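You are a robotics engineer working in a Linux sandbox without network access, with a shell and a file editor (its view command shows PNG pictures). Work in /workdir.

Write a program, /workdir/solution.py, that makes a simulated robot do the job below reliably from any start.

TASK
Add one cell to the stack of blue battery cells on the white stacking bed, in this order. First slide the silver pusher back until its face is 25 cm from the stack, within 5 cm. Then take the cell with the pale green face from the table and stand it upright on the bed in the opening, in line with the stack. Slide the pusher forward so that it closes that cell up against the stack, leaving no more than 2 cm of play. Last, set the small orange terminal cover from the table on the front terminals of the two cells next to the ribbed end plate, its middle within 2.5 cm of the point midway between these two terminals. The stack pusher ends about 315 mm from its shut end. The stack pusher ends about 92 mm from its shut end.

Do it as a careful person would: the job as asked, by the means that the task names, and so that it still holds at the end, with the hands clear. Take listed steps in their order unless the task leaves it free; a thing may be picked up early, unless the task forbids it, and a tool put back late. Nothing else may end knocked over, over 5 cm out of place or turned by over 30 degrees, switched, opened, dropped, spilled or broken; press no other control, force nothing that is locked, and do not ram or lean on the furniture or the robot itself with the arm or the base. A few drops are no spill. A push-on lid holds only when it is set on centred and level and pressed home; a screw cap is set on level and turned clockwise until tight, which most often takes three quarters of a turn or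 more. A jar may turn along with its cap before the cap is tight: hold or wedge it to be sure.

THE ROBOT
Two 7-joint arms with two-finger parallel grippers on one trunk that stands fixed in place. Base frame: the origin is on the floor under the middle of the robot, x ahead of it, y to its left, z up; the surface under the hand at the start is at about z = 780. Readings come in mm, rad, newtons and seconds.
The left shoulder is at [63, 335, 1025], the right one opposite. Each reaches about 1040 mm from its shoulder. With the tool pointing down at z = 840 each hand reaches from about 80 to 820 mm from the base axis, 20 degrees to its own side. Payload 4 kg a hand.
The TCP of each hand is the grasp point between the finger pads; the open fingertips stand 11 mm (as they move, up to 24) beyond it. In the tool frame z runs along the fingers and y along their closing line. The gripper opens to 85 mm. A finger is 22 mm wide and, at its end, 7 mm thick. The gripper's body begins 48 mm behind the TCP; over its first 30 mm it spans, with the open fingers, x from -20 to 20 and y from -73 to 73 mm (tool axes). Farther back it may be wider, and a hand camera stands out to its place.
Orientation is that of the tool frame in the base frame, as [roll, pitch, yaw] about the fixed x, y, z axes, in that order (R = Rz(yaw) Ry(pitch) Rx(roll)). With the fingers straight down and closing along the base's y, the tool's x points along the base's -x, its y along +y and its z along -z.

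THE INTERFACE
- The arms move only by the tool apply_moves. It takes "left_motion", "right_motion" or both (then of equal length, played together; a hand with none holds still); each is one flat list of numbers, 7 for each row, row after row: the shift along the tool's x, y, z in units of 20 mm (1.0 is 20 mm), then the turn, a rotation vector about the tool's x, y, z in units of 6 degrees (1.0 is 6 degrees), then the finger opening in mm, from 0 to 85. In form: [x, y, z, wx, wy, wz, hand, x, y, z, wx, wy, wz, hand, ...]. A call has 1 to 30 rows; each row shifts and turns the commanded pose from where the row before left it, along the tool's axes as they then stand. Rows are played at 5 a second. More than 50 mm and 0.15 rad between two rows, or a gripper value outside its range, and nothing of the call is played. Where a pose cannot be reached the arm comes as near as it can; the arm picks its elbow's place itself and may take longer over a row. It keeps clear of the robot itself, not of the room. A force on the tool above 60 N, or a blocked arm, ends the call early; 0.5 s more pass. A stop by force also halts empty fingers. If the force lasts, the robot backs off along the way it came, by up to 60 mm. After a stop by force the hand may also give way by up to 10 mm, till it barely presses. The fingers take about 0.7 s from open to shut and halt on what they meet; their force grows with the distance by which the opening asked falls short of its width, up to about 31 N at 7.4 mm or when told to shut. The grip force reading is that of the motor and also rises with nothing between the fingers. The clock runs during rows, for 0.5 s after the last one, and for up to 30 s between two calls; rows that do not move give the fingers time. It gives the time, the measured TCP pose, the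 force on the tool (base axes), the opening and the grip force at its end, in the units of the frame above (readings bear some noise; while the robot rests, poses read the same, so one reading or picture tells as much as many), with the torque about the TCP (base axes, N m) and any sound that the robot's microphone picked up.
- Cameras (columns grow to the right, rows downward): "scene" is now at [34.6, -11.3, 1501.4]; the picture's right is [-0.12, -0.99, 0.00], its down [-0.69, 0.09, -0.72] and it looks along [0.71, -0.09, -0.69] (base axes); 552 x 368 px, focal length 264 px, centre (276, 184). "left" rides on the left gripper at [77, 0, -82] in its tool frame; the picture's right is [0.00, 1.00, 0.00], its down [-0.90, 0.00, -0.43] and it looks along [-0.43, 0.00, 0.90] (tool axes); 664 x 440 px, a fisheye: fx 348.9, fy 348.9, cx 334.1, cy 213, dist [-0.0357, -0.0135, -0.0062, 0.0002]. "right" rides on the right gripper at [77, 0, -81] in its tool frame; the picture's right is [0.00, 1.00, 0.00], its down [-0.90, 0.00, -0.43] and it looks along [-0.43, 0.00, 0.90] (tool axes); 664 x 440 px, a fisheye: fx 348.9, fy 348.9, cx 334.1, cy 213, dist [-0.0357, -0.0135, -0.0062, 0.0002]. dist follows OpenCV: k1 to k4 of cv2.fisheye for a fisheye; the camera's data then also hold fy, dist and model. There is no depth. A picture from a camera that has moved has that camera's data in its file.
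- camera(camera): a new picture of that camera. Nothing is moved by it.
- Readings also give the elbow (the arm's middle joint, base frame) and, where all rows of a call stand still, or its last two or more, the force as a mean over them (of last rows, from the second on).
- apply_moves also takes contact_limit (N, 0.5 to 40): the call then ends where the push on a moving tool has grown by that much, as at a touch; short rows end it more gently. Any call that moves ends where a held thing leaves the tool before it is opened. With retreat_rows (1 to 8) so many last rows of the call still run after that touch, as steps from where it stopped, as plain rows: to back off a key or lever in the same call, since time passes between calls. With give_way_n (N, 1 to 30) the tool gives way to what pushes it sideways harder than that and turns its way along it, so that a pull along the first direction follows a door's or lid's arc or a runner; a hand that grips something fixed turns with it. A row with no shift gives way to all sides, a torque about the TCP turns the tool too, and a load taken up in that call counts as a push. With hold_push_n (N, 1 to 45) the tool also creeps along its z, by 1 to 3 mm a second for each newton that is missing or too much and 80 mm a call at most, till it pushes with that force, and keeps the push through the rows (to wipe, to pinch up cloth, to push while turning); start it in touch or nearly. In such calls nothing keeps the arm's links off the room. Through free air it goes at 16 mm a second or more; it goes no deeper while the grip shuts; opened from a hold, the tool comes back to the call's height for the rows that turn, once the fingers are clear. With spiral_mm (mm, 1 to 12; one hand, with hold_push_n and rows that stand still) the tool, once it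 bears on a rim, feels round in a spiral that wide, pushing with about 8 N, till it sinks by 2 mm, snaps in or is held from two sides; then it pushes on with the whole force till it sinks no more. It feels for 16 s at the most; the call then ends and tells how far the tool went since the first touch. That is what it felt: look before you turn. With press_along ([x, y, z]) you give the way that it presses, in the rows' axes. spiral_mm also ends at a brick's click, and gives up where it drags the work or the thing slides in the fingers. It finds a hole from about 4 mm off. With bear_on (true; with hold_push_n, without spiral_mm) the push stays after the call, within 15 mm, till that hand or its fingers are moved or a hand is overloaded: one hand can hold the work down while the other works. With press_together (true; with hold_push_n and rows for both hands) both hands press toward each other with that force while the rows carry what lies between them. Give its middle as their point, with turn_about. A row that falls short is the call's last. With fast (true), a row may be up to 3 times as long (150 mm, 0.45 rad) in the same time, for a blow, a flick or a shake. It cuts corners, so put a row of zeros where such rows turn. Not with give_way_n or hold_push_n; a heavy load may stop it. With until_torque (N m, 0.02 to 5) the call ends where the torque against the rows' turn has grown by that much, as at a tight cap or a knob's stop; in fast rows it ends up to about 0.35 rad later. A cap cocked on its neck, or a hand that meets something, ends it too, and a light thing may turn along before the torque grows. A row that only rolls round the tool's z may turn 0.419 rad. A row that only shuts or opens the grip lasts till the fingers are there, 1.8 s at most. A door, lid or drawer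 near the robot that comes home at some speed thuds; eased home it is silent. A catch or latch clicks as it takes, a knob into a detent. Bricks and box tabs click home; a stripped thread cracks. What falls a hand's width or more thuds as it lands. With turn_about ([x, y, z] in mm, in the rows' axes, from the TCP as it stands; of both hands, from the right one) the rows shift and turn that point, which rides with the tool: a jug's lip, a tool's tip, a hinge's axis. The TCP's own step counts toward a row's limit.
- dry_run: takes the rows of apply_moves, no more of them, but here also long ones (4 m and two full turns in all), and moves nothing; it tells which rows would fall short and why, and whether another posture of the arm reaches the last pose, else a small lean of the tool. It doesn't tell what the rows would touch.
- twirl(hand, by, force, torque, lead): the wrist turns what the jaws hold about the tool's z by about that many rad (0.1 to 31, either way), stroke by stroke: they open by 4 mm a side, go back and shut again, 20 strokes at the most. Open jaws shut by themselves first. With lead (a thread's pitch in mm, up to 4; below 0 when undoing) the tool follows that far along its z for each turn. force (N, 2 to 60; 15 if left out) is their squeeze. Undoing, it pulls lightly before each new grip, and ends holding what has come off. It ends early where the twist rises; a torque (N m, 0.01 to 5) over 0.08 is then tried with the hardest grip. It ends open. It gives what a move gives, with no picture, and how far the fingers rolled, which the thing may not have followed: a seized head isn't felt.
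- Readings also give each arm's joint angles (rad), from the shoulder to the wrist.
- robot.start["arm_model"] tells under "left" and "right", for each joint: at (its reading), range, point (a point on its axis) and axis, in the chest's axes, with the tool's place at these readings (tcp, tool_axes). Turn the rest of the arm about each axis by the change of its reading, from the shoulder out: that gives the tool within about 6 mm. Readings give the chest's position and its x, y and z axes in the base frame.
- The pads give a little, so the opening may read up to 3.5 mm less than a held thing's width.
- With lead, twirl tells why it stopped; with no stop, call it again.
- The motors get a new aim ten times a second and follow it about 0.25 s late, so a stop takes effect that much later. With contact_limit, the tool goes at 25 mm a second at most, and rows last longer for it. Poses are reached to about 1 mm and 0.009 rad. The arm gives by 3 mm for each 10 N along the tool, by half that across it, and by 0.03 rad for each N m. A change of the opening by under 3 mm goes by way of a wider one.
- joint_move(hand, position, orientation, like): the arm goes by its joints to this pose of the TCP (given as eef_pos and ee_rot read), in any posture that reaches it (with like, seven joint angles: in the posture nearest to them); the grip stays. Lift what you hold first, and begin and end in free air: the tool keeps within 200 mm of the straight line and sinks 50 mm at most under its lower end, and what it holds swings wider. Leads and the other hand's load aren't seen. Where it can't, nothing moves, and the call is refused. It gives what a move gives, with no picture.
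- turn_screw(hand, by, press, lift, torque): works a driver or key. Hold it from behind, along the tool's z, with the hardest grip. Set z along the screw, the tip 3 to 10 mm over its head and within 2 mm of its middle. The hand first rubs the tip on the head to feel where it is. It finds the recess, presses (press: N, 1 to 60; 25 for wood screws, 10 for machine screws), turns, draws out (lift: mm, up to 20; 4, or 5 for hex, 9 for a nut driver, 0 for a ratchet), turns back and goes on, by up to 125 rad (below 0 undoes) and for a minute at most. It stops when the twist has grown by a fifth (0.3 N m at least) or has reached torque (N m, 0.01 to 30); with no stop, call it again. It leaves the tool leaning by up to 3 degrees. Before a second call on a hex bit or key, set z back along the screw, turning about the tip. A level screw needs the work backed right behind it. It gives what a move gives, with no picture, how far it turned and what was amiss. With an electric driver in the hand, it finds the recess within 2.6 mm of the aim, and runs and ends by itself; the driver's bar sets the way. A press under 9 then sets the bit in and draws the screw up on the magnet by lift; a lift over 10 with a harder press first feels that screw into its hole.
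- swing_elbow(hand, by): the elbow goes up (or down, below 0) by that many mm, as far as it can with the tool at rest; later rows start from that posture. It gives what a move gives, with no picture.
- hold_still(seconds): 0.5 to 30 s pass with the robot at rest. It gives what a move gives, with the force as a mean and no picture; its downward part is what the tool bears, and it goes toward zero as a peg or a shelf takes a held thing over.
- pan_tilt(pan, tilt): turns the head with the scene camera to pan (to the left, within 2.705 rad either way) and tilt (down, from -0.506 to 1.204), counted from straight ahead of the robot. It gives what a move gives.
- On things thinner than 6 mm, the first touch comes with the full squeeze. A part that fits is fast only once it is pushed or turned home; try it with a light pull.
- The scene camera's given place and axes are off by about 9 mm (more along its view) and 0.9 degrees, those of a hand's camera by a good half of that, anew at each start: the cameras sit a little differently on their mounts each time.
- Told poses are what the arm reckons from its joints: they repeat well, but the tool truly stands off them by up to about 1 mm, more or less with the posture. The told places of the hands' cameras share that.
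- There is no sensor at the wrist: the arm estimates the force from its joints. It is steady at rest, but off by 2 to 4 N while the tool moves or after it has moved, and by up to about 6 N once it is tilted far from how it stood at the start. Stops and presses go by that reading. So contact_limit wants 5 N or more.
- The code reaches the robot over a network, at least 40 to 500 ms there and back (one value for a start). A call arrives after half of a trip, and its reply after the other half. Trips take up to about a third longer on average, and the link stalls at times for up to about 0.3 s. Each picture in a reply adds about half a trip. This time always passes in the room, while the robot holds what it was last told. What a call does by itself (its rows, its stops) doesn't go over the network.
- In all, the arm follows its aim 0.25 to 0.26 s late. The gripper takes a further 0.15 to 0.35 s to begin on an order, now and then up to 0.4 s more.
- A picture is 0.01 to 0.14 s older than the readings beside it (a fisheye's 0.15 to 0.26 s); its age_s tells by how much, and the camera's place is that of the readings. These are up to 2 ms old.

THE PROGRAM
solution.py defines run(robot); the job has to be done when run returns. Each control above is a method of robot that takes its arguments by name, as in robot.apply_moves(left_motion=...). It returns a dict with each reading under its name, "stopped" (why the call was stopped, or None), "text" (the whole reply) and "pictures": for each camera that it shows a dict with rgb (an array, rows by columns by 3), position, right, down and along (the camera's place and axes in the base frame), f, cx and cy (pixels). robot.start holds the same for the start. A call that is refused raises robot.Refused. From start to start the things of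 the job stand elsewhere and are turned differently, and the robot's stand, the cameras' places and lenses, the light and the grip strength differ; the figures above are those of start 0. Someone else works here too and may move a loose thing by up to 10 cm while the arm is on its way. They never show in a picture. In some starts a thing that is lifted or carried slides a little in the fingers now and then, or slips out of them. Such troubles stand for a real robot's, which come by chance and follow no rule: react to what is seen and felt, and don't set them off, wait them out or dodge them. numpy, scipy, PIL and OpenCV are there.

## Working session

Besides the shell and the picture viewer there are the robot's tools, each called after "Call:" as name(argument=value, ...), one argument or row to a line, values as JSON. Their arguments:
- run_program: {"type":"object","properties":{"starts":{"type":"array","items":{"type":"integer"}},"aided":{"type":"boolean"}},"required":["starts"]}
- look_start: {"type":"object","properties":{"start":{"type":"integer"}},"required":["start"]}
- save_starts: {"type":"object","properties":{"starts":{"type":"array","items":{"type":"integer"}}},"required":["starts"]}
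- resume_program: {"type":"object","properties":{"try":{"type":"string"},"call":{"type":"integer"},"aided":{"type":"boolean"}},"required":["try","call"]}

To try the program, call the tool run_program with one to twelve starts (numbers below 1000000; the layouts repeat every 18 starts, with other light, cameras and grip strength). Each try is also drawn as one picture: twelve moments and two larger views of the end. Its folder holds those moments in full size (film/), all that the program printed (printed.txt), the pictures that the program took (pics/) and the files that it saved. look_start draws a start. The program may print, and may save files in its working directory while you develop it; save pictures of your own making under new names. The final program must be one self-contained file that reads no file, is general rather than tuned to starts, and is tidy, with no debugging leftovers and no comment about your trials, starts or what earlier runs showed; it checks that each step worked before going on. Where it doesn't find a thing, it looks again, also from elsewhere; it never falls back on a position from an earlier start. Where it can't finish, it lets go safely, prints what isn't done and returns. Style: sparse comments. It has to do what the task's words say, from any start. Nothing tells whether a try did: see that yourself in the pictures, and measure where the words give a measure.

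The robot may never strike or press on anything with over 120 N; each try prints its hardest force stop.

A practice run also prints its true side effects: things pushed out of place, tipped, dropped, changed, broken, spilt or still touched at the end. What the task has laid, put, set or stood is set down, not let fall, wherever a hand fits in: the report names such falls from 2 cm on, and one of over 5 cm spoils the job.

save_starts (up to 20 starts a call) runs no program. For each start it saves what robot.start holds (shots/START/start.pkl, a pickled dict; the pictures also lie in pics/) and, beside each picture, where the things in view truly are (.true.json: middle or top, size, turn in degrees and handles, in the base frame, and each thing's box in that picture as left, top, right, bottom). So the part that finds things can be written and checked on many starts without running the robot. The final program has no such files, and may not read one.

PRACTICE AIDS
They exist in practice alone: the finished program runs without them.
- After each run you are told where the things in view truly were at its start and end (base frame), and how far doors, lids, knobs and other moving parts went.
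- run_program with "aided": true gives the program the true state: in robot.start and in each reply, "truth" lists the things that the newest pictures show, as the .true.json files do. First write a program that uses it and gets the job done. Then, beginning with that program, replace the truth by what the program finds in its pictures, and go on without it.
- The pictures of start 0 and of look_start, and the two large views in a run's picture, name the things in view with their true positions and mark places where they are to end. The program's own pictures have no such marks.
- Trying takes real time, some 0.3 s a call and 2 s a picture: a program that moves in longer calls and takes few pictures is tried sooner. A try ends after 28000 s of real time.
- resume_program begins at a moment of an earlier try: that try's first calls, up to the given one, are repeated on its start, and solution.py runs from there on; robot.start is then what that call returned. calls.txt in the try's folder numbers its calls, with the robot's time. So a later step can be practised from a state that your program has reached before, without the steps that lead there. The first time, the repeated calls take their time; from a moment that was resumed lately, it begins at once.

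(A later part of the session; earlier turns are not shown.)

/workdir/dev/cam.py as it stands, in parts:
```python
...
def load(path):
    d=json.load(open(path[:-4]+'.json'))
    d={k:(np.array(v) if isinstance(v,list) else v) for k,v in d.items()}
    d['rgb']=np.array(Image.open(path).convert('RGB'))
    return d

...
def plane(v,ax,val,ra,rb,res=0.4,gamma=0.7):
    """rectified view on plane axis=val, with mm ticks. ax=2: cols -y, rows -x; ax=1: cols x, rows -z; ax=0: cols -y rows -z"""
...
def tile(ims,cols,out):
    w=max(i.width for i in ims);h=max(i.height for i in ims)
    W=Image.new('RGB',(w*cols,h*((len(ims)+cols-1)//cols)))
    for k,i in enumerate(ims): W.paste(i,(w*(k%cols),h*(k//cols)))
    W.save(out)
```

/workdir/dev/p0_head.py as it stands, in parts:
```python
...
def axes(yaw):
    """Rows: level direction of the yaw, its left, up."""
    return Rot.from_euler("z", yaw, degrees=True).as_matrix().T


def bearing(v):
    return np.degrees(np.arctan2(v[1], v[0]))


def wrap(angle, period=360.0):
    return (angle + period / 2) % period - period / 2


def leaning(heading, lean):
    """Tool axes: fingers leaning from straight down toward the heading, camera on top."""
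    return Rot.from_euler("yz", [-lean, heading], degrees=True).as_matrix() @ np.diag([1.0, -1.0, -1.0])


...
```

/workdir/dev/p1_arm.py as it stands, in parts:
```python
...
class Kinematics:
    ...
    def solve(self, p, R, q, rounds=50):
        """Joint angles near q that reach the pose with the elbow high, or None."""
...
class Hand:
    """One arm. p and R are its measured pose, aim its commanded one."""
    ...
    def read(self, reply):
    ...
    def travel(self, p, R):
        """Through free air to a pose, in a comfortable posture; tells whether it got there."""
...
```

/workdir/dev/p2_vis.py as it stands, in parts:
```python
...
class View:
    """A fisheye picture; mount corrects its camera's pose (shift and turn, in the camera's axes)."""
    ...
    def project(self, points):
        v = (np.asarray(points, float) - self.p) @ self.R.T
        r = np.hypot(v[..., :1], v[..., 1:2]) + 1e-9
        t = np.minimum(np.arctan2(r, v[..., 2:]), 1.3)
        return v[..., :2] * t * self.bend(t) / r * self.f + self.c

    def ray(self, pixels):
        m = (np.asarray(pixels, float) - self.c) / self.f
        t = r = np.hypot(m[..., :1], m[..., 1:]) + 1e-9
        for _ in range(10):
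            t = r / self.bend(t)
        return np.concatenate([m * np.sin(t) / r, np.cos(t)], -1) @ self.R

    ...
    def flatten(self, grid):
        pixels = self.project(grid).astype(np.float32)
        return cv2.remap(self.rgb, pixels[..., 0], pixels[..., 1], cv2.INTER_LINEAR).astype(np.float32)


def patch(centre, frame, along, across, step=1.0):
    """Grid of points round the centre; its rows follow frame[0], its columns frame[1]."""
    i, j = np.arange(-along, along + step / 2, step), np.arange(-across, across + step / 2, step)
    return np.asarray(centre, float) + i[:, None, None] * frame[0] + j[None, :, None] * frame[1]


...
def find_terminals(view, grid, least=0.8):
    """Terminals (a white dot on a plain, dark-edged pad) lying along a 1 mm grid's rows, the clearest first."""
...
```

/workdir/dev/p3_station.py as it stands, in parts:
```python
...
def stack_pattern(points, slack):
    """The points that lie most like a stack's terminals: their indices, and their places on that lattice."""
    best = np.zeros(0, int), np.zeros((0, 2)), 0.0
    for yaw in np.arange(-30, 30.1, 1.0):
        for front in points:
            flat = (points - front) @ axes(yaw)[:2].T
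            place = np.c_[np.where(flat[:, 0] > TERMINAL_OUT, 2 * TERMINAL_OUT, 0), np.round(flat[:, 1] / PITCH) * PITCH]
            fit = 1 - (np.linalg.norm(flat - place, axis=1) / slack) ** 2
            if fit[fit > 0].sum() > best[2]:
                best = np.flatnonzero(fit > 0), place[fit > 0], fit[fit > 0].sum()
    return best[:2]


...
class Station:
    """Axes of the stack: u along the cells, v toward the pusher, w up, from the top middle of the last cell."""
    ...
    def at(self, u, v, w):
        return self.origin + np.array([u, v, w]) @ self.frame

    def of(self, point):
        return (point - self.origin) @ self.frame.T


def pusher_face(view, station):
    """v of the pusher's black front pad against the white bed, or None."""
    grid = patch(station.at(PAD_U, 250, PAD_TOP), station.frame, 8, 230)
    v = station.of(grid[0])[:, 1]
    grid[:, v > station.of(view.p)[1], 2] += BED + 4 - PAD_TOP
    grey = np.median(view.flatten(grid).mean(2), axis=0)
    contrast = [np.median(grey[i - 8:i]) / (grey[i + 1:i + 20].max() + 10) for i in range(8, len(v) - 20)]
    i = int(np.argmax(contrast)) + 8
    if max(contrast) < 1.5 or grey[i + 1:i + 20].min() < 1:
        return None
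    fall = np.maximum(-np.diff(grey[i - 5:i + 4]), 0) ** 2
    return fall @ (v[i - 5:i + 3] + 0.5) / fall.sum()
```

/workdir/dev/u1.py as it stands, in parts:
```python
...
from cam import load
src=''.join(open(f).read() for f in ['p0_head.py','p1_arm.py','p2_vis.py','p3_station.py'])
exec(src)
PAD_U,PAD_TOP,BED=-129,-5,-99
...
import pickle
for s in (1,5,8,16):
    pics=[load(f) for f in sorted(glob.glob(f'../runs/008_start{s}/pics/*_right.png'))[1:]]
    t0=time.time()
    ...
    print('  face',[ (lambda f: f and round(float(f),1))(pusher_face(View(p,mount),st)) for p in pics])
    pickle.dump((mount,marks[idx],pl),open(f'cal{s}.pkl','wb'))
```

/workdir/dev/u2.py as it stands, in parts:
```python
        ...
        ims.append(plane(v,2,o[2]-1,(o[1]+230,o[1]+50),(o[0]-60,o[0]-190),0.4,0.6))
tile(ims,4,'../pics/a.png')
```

View /workdir/pics/a.png

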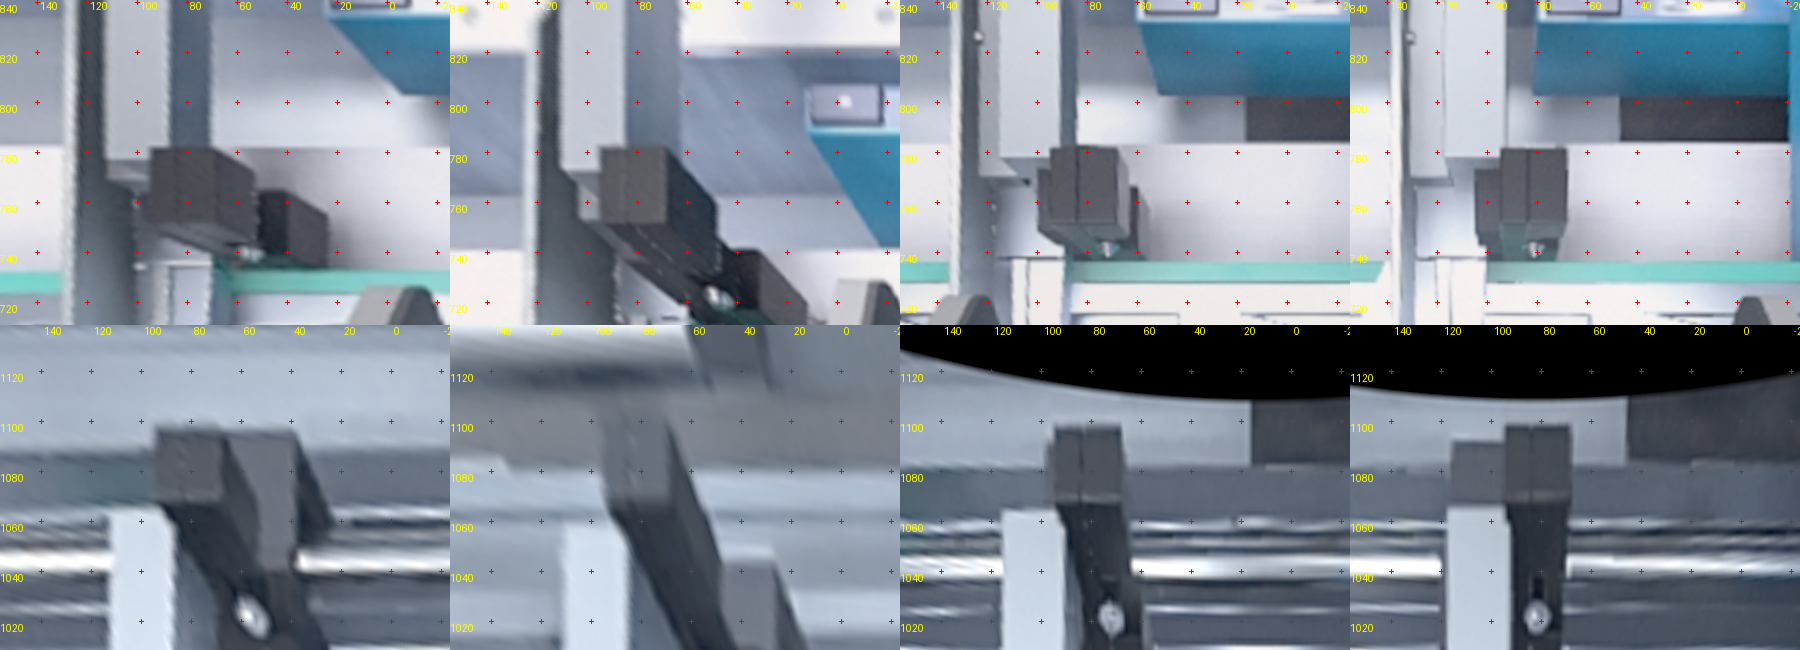

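```bash
cd /workdir/dev && python - <<'EOF'
import re
s=open('p3_station.py').read()
s=s.replace("""            fit = 1 - (np.linalg.norm(flat - place, axis=1) / slack) ** 2
""","""            fit = 1 - (np.linalg.norm((flat - place) / [3, 1], axis=1) / slack) ** 2
""")
a=s.index('def pusher_face')
s=s[:a]+'''def pusher_face(view, station):
    """v of the edge of the pusher's black front pad against the white bed, or None."""
    grid = patch(station.at(PAD_U, 260, 0), station.frame, 7, 235)
    v, grey = station.of(grid[0])[:, 1], np.median(view.flatten(grid).mean(2), axis=0)
    contrast = [np.median(grey[i - 16:i - 2]) / (grey[i + 3:i + 20].max() + 10) * (grey[i + 20] > 0)
                - grey[i + 2] / (grey[i - 2] + 1) for i in range(16, len(v) - 20)]
    i = int(np.argmax(contrast)) + 16
    fall = np.maximum(-np.diff(grey[i - 4:i + 5]), 0) ** 2
    return fall @ (v[i - 4:i + 4] + 0.5) / fall.sum() if max(contrast) > 0.8 else None
'''
open('p3_station.py','w').write(s)
s=open('u1.py').read().replace('973','969')
open('u1.py','w').write(s)
EOF
python u1.py 2>/dev/null| grep -v "^   [15623] "
cat > u3.py <<'EOF'
exec(open('u1.py').read().split('for s in')[0])
def tri(obs):
    A=np.zeros((3,3));b=np.zeros(3)
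    for v,uv in obs:
        d=v.ray(uv);M=np.eye(3)-np.outer(d,d);A+=M;b+=M@v.p
    return np.linalg.solve(A,b)
def find_cell(view, centre, reach):
    for yaw in range(0,180,15):
        dots=find_terminals(view, patch(centre, axes(yaw), reach, reach),0.7)
        for i,a in enumerate(dots):
            for b in dots[:i]:
                if abs(np.linalg.norm(a-b)-250)<8 and abs(wrap(bearing(a-b)-yaw,180))<10: return a,b
TR={1:(353,149,-37),5:(348,60,-40),8:(341,91,164),16:(514,150,-90)}
for s in (1,5,8,16):
    pics=[load(f) for f in sorted(glob.glob(f'../runs/008_start{s}/pics/*_right.png'))]
    mount,marks,pl=pickle.load(open(f'cal{s}.pkl','rb'));st=Station(marks,pl)
    obs=[]
    for p in pics[1:9]:
        v=View(p,mount);d=find_terminals(v,patch(st.at(0,125,-94),axes(90),40,25))
        if len(d): obs.append((v,v.project(d[0])))
    print(s,'C4106',len(obs),tri(obs))
    for p in [pics[0]]+pics[9:]:
        t0=time.time()
        v=View(p,mount);r=find_cell(v,[400,100,875],300)
        print('   ',r and ((r[0]+r[1])/2,np.linalg.norm(r[0]-r[1]).round(1),bearing(r[0]-r[1]).round(1)),TR[s],round(time.time()-t0,1))
EOF
python u3.py
```

```text
1 13 10
   4 1 maxd 0.7 10 10 [ 1.68 -0.86  5.3   0.1  -0.34 -0.11] [901.04 -74.92 969.27] 0.03 [-108.75  -80.88  -54.14  -27.07    0.  ] 3.4
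  rms [0.08, 0.09, 0.1, 0.09, 0.07, 0.07, 0.15] 0.6158835887908936
  face [128.1, 44.5, 65.7, 66.2, 95.3, 134.1, 140.6, 143.1, None, None]
5 12 10
   4 0 maxd 0.0 10 10 [ 0.78  2.39  0.48  0.25 -0.27  0.1 ] [ 901.59 -174.47  969.42] 0.15 [-108.86  -80.94  -54.13  -27.09    0.  ] 3.2
  rms [0.21, 0.1, 0.16, 0.12, 0.18, 0.1, nan] 0.5853781700134277
  face [142.9, 43.7, 66.8, 130.2, 96.1, 135.0, 141.7, 142.9, None, None]
8 11 10
   4 0 maxd 0.0 10 10 [2.74 0.65 2.9  0.18 0.77 0.26] [ 900.26 -126.71  968.08] 0.06 [-108.42  -80.72  -54.05  -27.11    0.  ] 3.0
  rms [0.18, 0.1, 0.28, 0.06, 0.09, 0.1, nan] 0.516171932220459
  face [130.8, 44.8, 65.1, 64.9, 94.4, 134.1, 140.2, 143.5, None, None]
16 11 8
   4 7 maxd 3.5 10 10 [ 3.45 -2.71  0.05 -0.46  0.36 -0.04] [950.01 -75.08 969.44] 0.07 [-108.5   -80.78  -53.93  -27.03    0.  ] 3.6
  rms [0.1, 0.1, 0.14, 0.11, 0.07, 0.06, 0.06] 0.6073527336120605
  face [130.9, 44.8, 66.4, 66.9, 67.1, 134.4, 141.5, 142.9, None, None]
1 C4106 5 [900.54  51.54 878.28]
    (array([354.18, 149.47, 875.  ]), np.float64(248.4), np.float64(142.9)) (353, 149, -37) 0.6
    None (353, 149, -37) 0.7
    (array([353.54, 149.77, 875.  ]), np.float64(247.7), np.float64(142.9)) (353, 149, -37) 0.6
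5 C4106 4 [900.71 -48.02 878.62]
    (array([348.34,  60.56, 875.  ]), np.float64(248.0), np.float64(-39.6)) (348, 60, -40) 0.5
    None (348, 60, -40) 0.7
    (array([573.01, 201.88, 875.  ]), np.float64(255.5), np.float64(83.8)) (348, 60, -40) 0.3
8 C4106 1 [ 687.47   36.87 1213.94]
    (array([343.77,  88.66, 875.  ]), np.float64(245.5), np.float64(-15.9)) (341, 91, 164) 0.6
    None (341, 91, 164) 0.7
    (array([569.01,  -2.68, 875.  ]), np.float64(252.8), np.float64(95.5)) (341, 91, 164) 0.5
16 C4106 4 [949.61  51.3  878.74]
    (array([512.76, 150.38, 875.  ]), np.float64(248.3), np.float64(-90.0)) (514, 150, -90) 0.4
    (array([513.71, 151.02, 875.  ]), np.float64(247.7), np.float64(90.0)) (514, 150, -90) 0.4
    (array([513.24, 150.14, 875.  ]), np.float64(246.7), np.float64(-89.9)) (514, 150, -90) 0.5
```

```bash
cd /workdir/dev && cat > u4.py <<'EOF'
exec(open('u3.py').read().split('for s in (1,5')[0])
from cam import plane,tile
from PIL import Image
ims=[]
for s in (1,5,8,16):
    pics=[load(f) for f in sorted(glob.glob(f'../runs/008_start{s}/pics/*_right.png'))]
    mount,marks,pl=pickle.load(open(f'cal{s}.pkl','rb'));st=Station(marks,pl)
    f=st.of(marks); print(np.sort(f[:,0]), f[:,2])
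    x,y,a=TR[s]
    for p in [pics[0]]+pics[9:]:
        v=View(p,mount); g=patch([x,y,875],axes(a),170,35,0.5)
        ims.append(Image.fromarray(v.flatten(g).astype(np.uint8)))
        g=patch([x,y,875],axes(a),170,35)
        print('   ',[ (np.round((d-[x,y,875])@axes(a).T,1)[:2].tolist()) for d in find_terminals(v,g,0.6)], [len(find_terminals(v,g,t)) for t in (.7,.8,.85,.9)])
tile(ims,12,'../pics/a.png')
EOF
python u4.py
```

```text
[-124.56 -124.44 -124.13 -123.77 -123.57  123.84  123.9   123.91  124.25  124.56] [ 3.67 -0.07  0.09 -0.31  0.07  3.15  0.15 -0.43 -0.1  -0.11]
    [[124.8, 0.9], [-123.4, 1.3], [57.1, -1.2]] [2, 2, 1, 1]
    [[123.2, 0.8]] [1, 0, 0, 0]
    [[123.8, 0.8], [-123.9, 1.1], [56.1, -1.5]] [2, 2, 1, 1]
[-124.8  -124.65 -124.15 -123.94 -123.63  123.37  124.01  124.1   124.62  124.8 ] [-0.    3.38 -0.21  0.22  0.   -0.27  2.94 -0.58 -0.22  0.14]
    [[-124.1, -0.2], [123.9, 1.5], [55.4, -1.1]] [2, 2, 2, 2]
    [[-124.2, 0.5]] [1, 1, 1, 1]
    [[-124.7, 0.5]] [1, 1, 1, 0]
[-124.19 -124.1  -123.83 -123.38 -123.36  123.31  123.53  123.58  124.07  124.19] [ 3.56  0.16  0.03 -0.03 -1.    0.03 -1.21 -1.11  2.52 -1.34]
    [[-126.1, 1.3], [119.5, 1.7], [50.2, 4.0]] [2, 2, 2, 2]
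    [[123.0, 1.1], [53.7, 1.8]] [1, 1, 1, 1]
    [[-123.6, 3.1], [53.2, 3.8]] [1, 0, 0, 0]
[-124.45 -124.22 -124.03 -123.59 -123.34  123.1   123.81  124.25  124.45  124.45] [ 3.6  -0.07  3.55 -0.07  0.44 -0.04  0.2  -0.04 -0.05  0.04]
    [[-124.5, -1.2], [123.8, -1.2]] [2, 2, 2, 1]
    [[122.8, -0.2], [-124.8, -0.4], [54.3, -1.5]] [2, 2, 2, 2]
    [[-123.5, -1.0], [123.2, -0.5]] [2, 2, 1, 1]
```

View /workdir/pics/a.png

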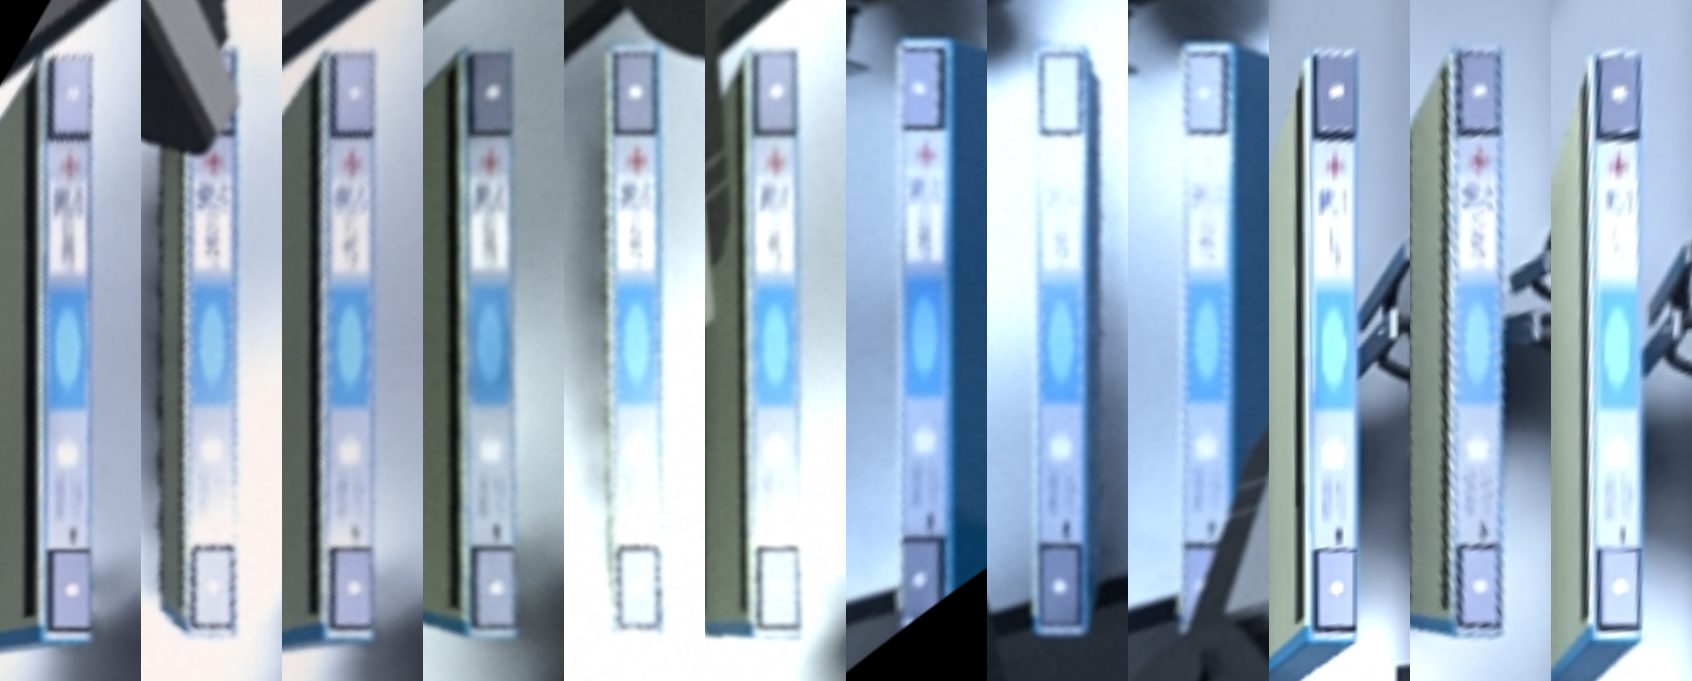

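```bash
cd /workdir/dev && cat > u5.py <<'EOF'
exec(open('u3.py').read().split('for s in (1,5')[0])
from cam import plane,tile
ims=[]
s=16
pics=[load(f) for f in sorted(glob.glob(f'../runs/008_start{s}/pics/*_right.png'))[1:]]
mount,marks,pl=pickle.load(open(f'cal{s}.pkl','rb'));st=Station(marks,pl)
o=st.origin
for k in (0,5,6,9):
    v=View(pics[k],mount); print(st.of(v.p))
    ims.append(plane(v,2,902,(o[1]+140,o[1]-20),(o[0]-100,o[0]-400),0.4,1.3))
tile(ims,4,'../pics/a.png')
EOF
python u5.py
```

```text
[-300.72  -76.82  330.46]
[-341.78  -57.67  217.39]
[-211.85   92.06  248.22]
[-591.69  -76.69  328.75]
```

View /workdir/pics/a.png

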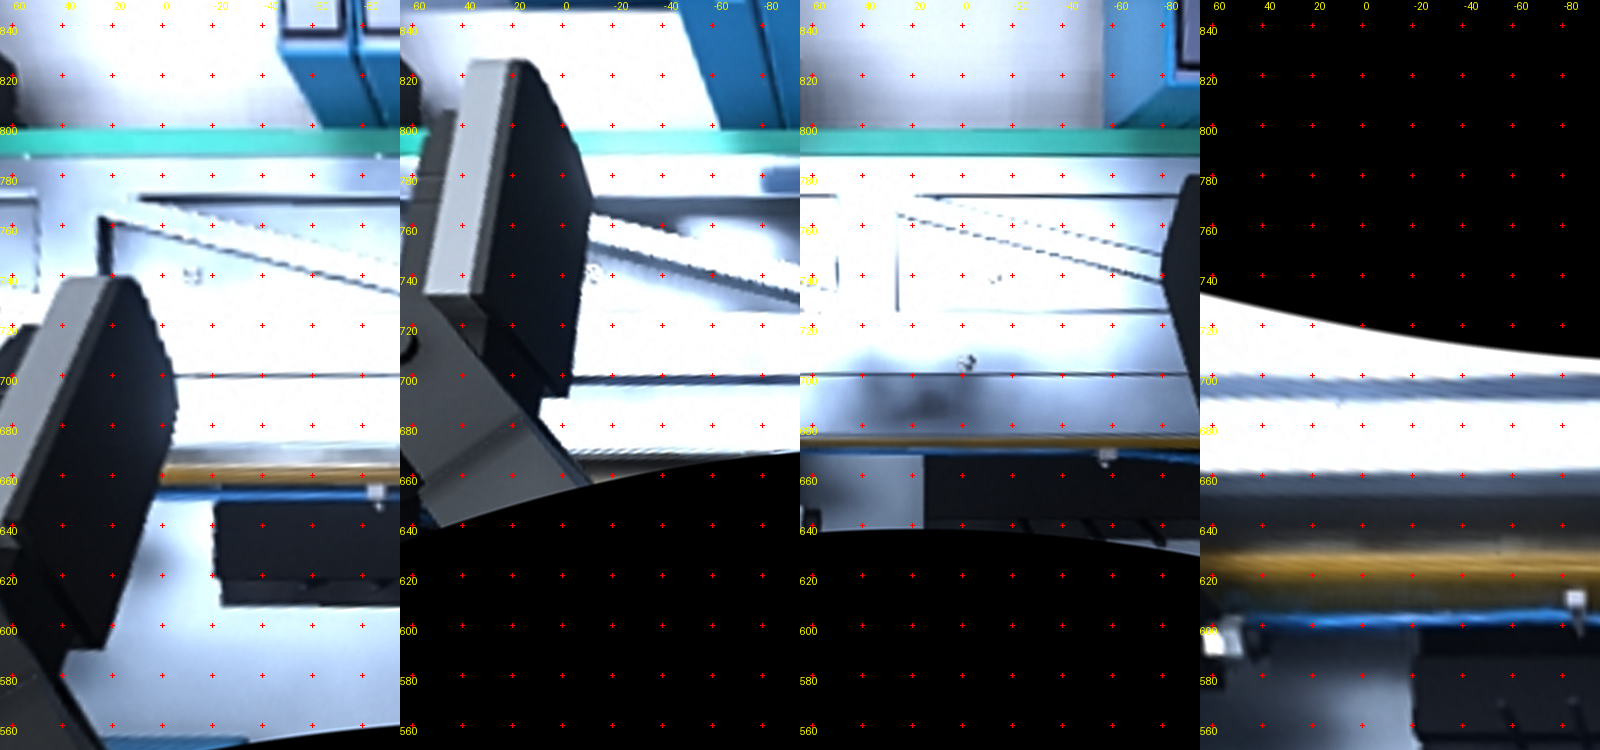

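```bash
cd /workdir && grep -h -i -E "dry|fall|short" runs/00[2-7]*/printed.txt | cut -c1-600 | head -12; grep -n "dry_run" dev/*.py | head; cat dev/t8.py | head -60; grep -h truth runs/007_start0/printed.txt | tail -3 | cut -c1-400
```

```text
from cam import load,tile,plane,tri
from vis import *
P='../runs/003_start0/pics/'
M=np.load('mount0.npy')
V={n:View(load(P+n+'.png'),M[int('right' in n)]) for n in '006_right 020_right 023_right 029_left 032_left'.split()}
tile([plane(V[n],2,902,(60,-180),(800,580),0.45,1.3) for n in V],3,'../pics/a.png')
```

```bash
cd /workdir && cat > dev/e6.py <<'EOF'


def run(robot):
    left, right = Hand(robot, "left"), Hand(robot, "right")
    left.travel(np.array([400, 430, 1170.]), leaning(0, 25))
    def dry(*poses):
        rows = sum((r for r, _ in right.rows(poses, 150, 25)), [])
        r = robot.dry_run(right_motion=rows)
        print(len(rows) // 7, {k: v for k, v in r.items() if k != "pictures" and not k.startswith(("left", "right", "chest"))})
    print(right.travel(np.array([400, 100, 970.]), leaning(100, 50)))
    dry((np.array([400, 100, 870.]), leaning(100, 50)), (np.array([400, 100, 1064.]), leaning(100, 50)), (np.array([560, -45, 1064.]), leaning(0, 50)))
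    dry((np.array([330, 60, 970.]), leaning(0, 50)))
    dry((np.array([400, 100, 970.]), leaning(180, 50)))
    dry((np.array([1200, 100, 970.]), leaning(100, 50)))
EOF
cat dev/p0_head.py dev/p1_arm.py dev/p2_vis.py dev/e6.py > solution.py
```

```text
(no output)
```

Call:
run_program(
  starts=[0],
)

```text
start 0: the program ran to its end; ended at 12 s after 6 calls; force stops 0; side effects: none; picture: runs/009_start0/film.png
truly, at the start (base frame, mm): stack pusher middle [738.0, 81.0, 899.0], slid to -80.0 (shut 90.0, open -500.0); green-faced battery cell middle [414.0, 89.0, 827.0], turned 109.0 degrees; stacking bed middle [891.0, 307.0, 872.0], turned -90.0 degrees; terminal cover middle [431.0, -199.0, 786.0], turned 94.0 degrees; first two front terminals top [776.0, -221.0, 973.0], turned -90.0 degrees; bolt middle [452.0, -350.0, 789.0], turned -90.0 degrees
truly, at the end (base frame, mm): stack pusher middle [738.0, 81.0, 899.0], slid to -80.0 (shut 90.0, open -500.0); green-faced battery cell middle [414.0, 89.0, 827.0], turned 109.0 degrees; stacking bed middle [891.0, 307.0, 872.0], turned -90.0 degrees; terminal cover middle [431.0, -199.0, 786.0], turned 94.0 degrees; busbar middle [423.0, 413.0, 787.0], turned -91.0 degrees; busbar middle [375.0, 413.0, 787.0], turned -87.0 degrees; busbar middle [423.0, 469.0, 787.0], turned -94.0 degrees; busbar middle [375.0, 469.0, 787.0], turned -93.0 degrees; busbar tray middle [400.0, 470.0, 790.0], turned -90.0 degrees; busbar middle [423.0, 525.0, 787.0], turned -89.0 degrees; busbar middle [375.0, 525.0, 787.0], turned -94.0 degrees; height gauge block middle [410.0, 630.0, 825.0], turned -85.0 degrees; mica board middle [265.0, 540.0, 781.0], turned -88.0 degrees
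truly, parts that move: stack pusher slides from 90 (shut) to -500 (open) mm: -80 at the start, -80 to -80 on the way, -80 at the end
   . left 0.0 [ 351.7  132.8 1208.5] off [0. 0. 0.] F [0. 0. 0.] w 85.2 [ 0.6  0.1 -0.   1.2  0.   1.8  2.6] 
   . right 0.0 [ 338.2 -164.3 1174.3] off [0. 0. 0.] F [0. 0. 0.] w 85.2 [ 0.3  0.  -0.2  1.4  0.   1.7  2.6] 
   . left 7.4 [ 400.1  429.7 1170.1] off [ 0.1 -0.3  0.1] F [-2.2  1.1  1.1] w 85.2 [ 0.2 -0.2  0.5  1.7 -0.   1.2  0.3] 
   . right 12.0 [400.4  99.9 970.3] off [ 0.4 -0.1  0.3] F [1.9 0.7 1.4] w 85.2 [-0.2  0.8 -1.1  1.8 -0.2  0.5  1.3] 
True
7 {'stopped': None, 'text': 'every row is in reach', 'every row is in reach': ''}
4 {'stopped': None, 'text': 'every row is in reach', 'every row is in reach': ''}
4 {'stopped': None, 'text': 'right hand would fall short: row 4 (row 4: joint 6 at its end (1 is at the shoulder); short by 1.0 mm and 0.122 rad; no clear posture reaches the last pose from here; it does with the tool turned by [0.175, 0.0, -0.192] rad about the base axes)'}
6 {'stopped': None, 'text': 'right hand would fall short: row 3, 4, 5, 6 (row 3: joint 4 at its end (1 is at the shoulder); short by 86.0 mm and 0.0 rad; no clear posture reaches the last pose from here)'}
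```

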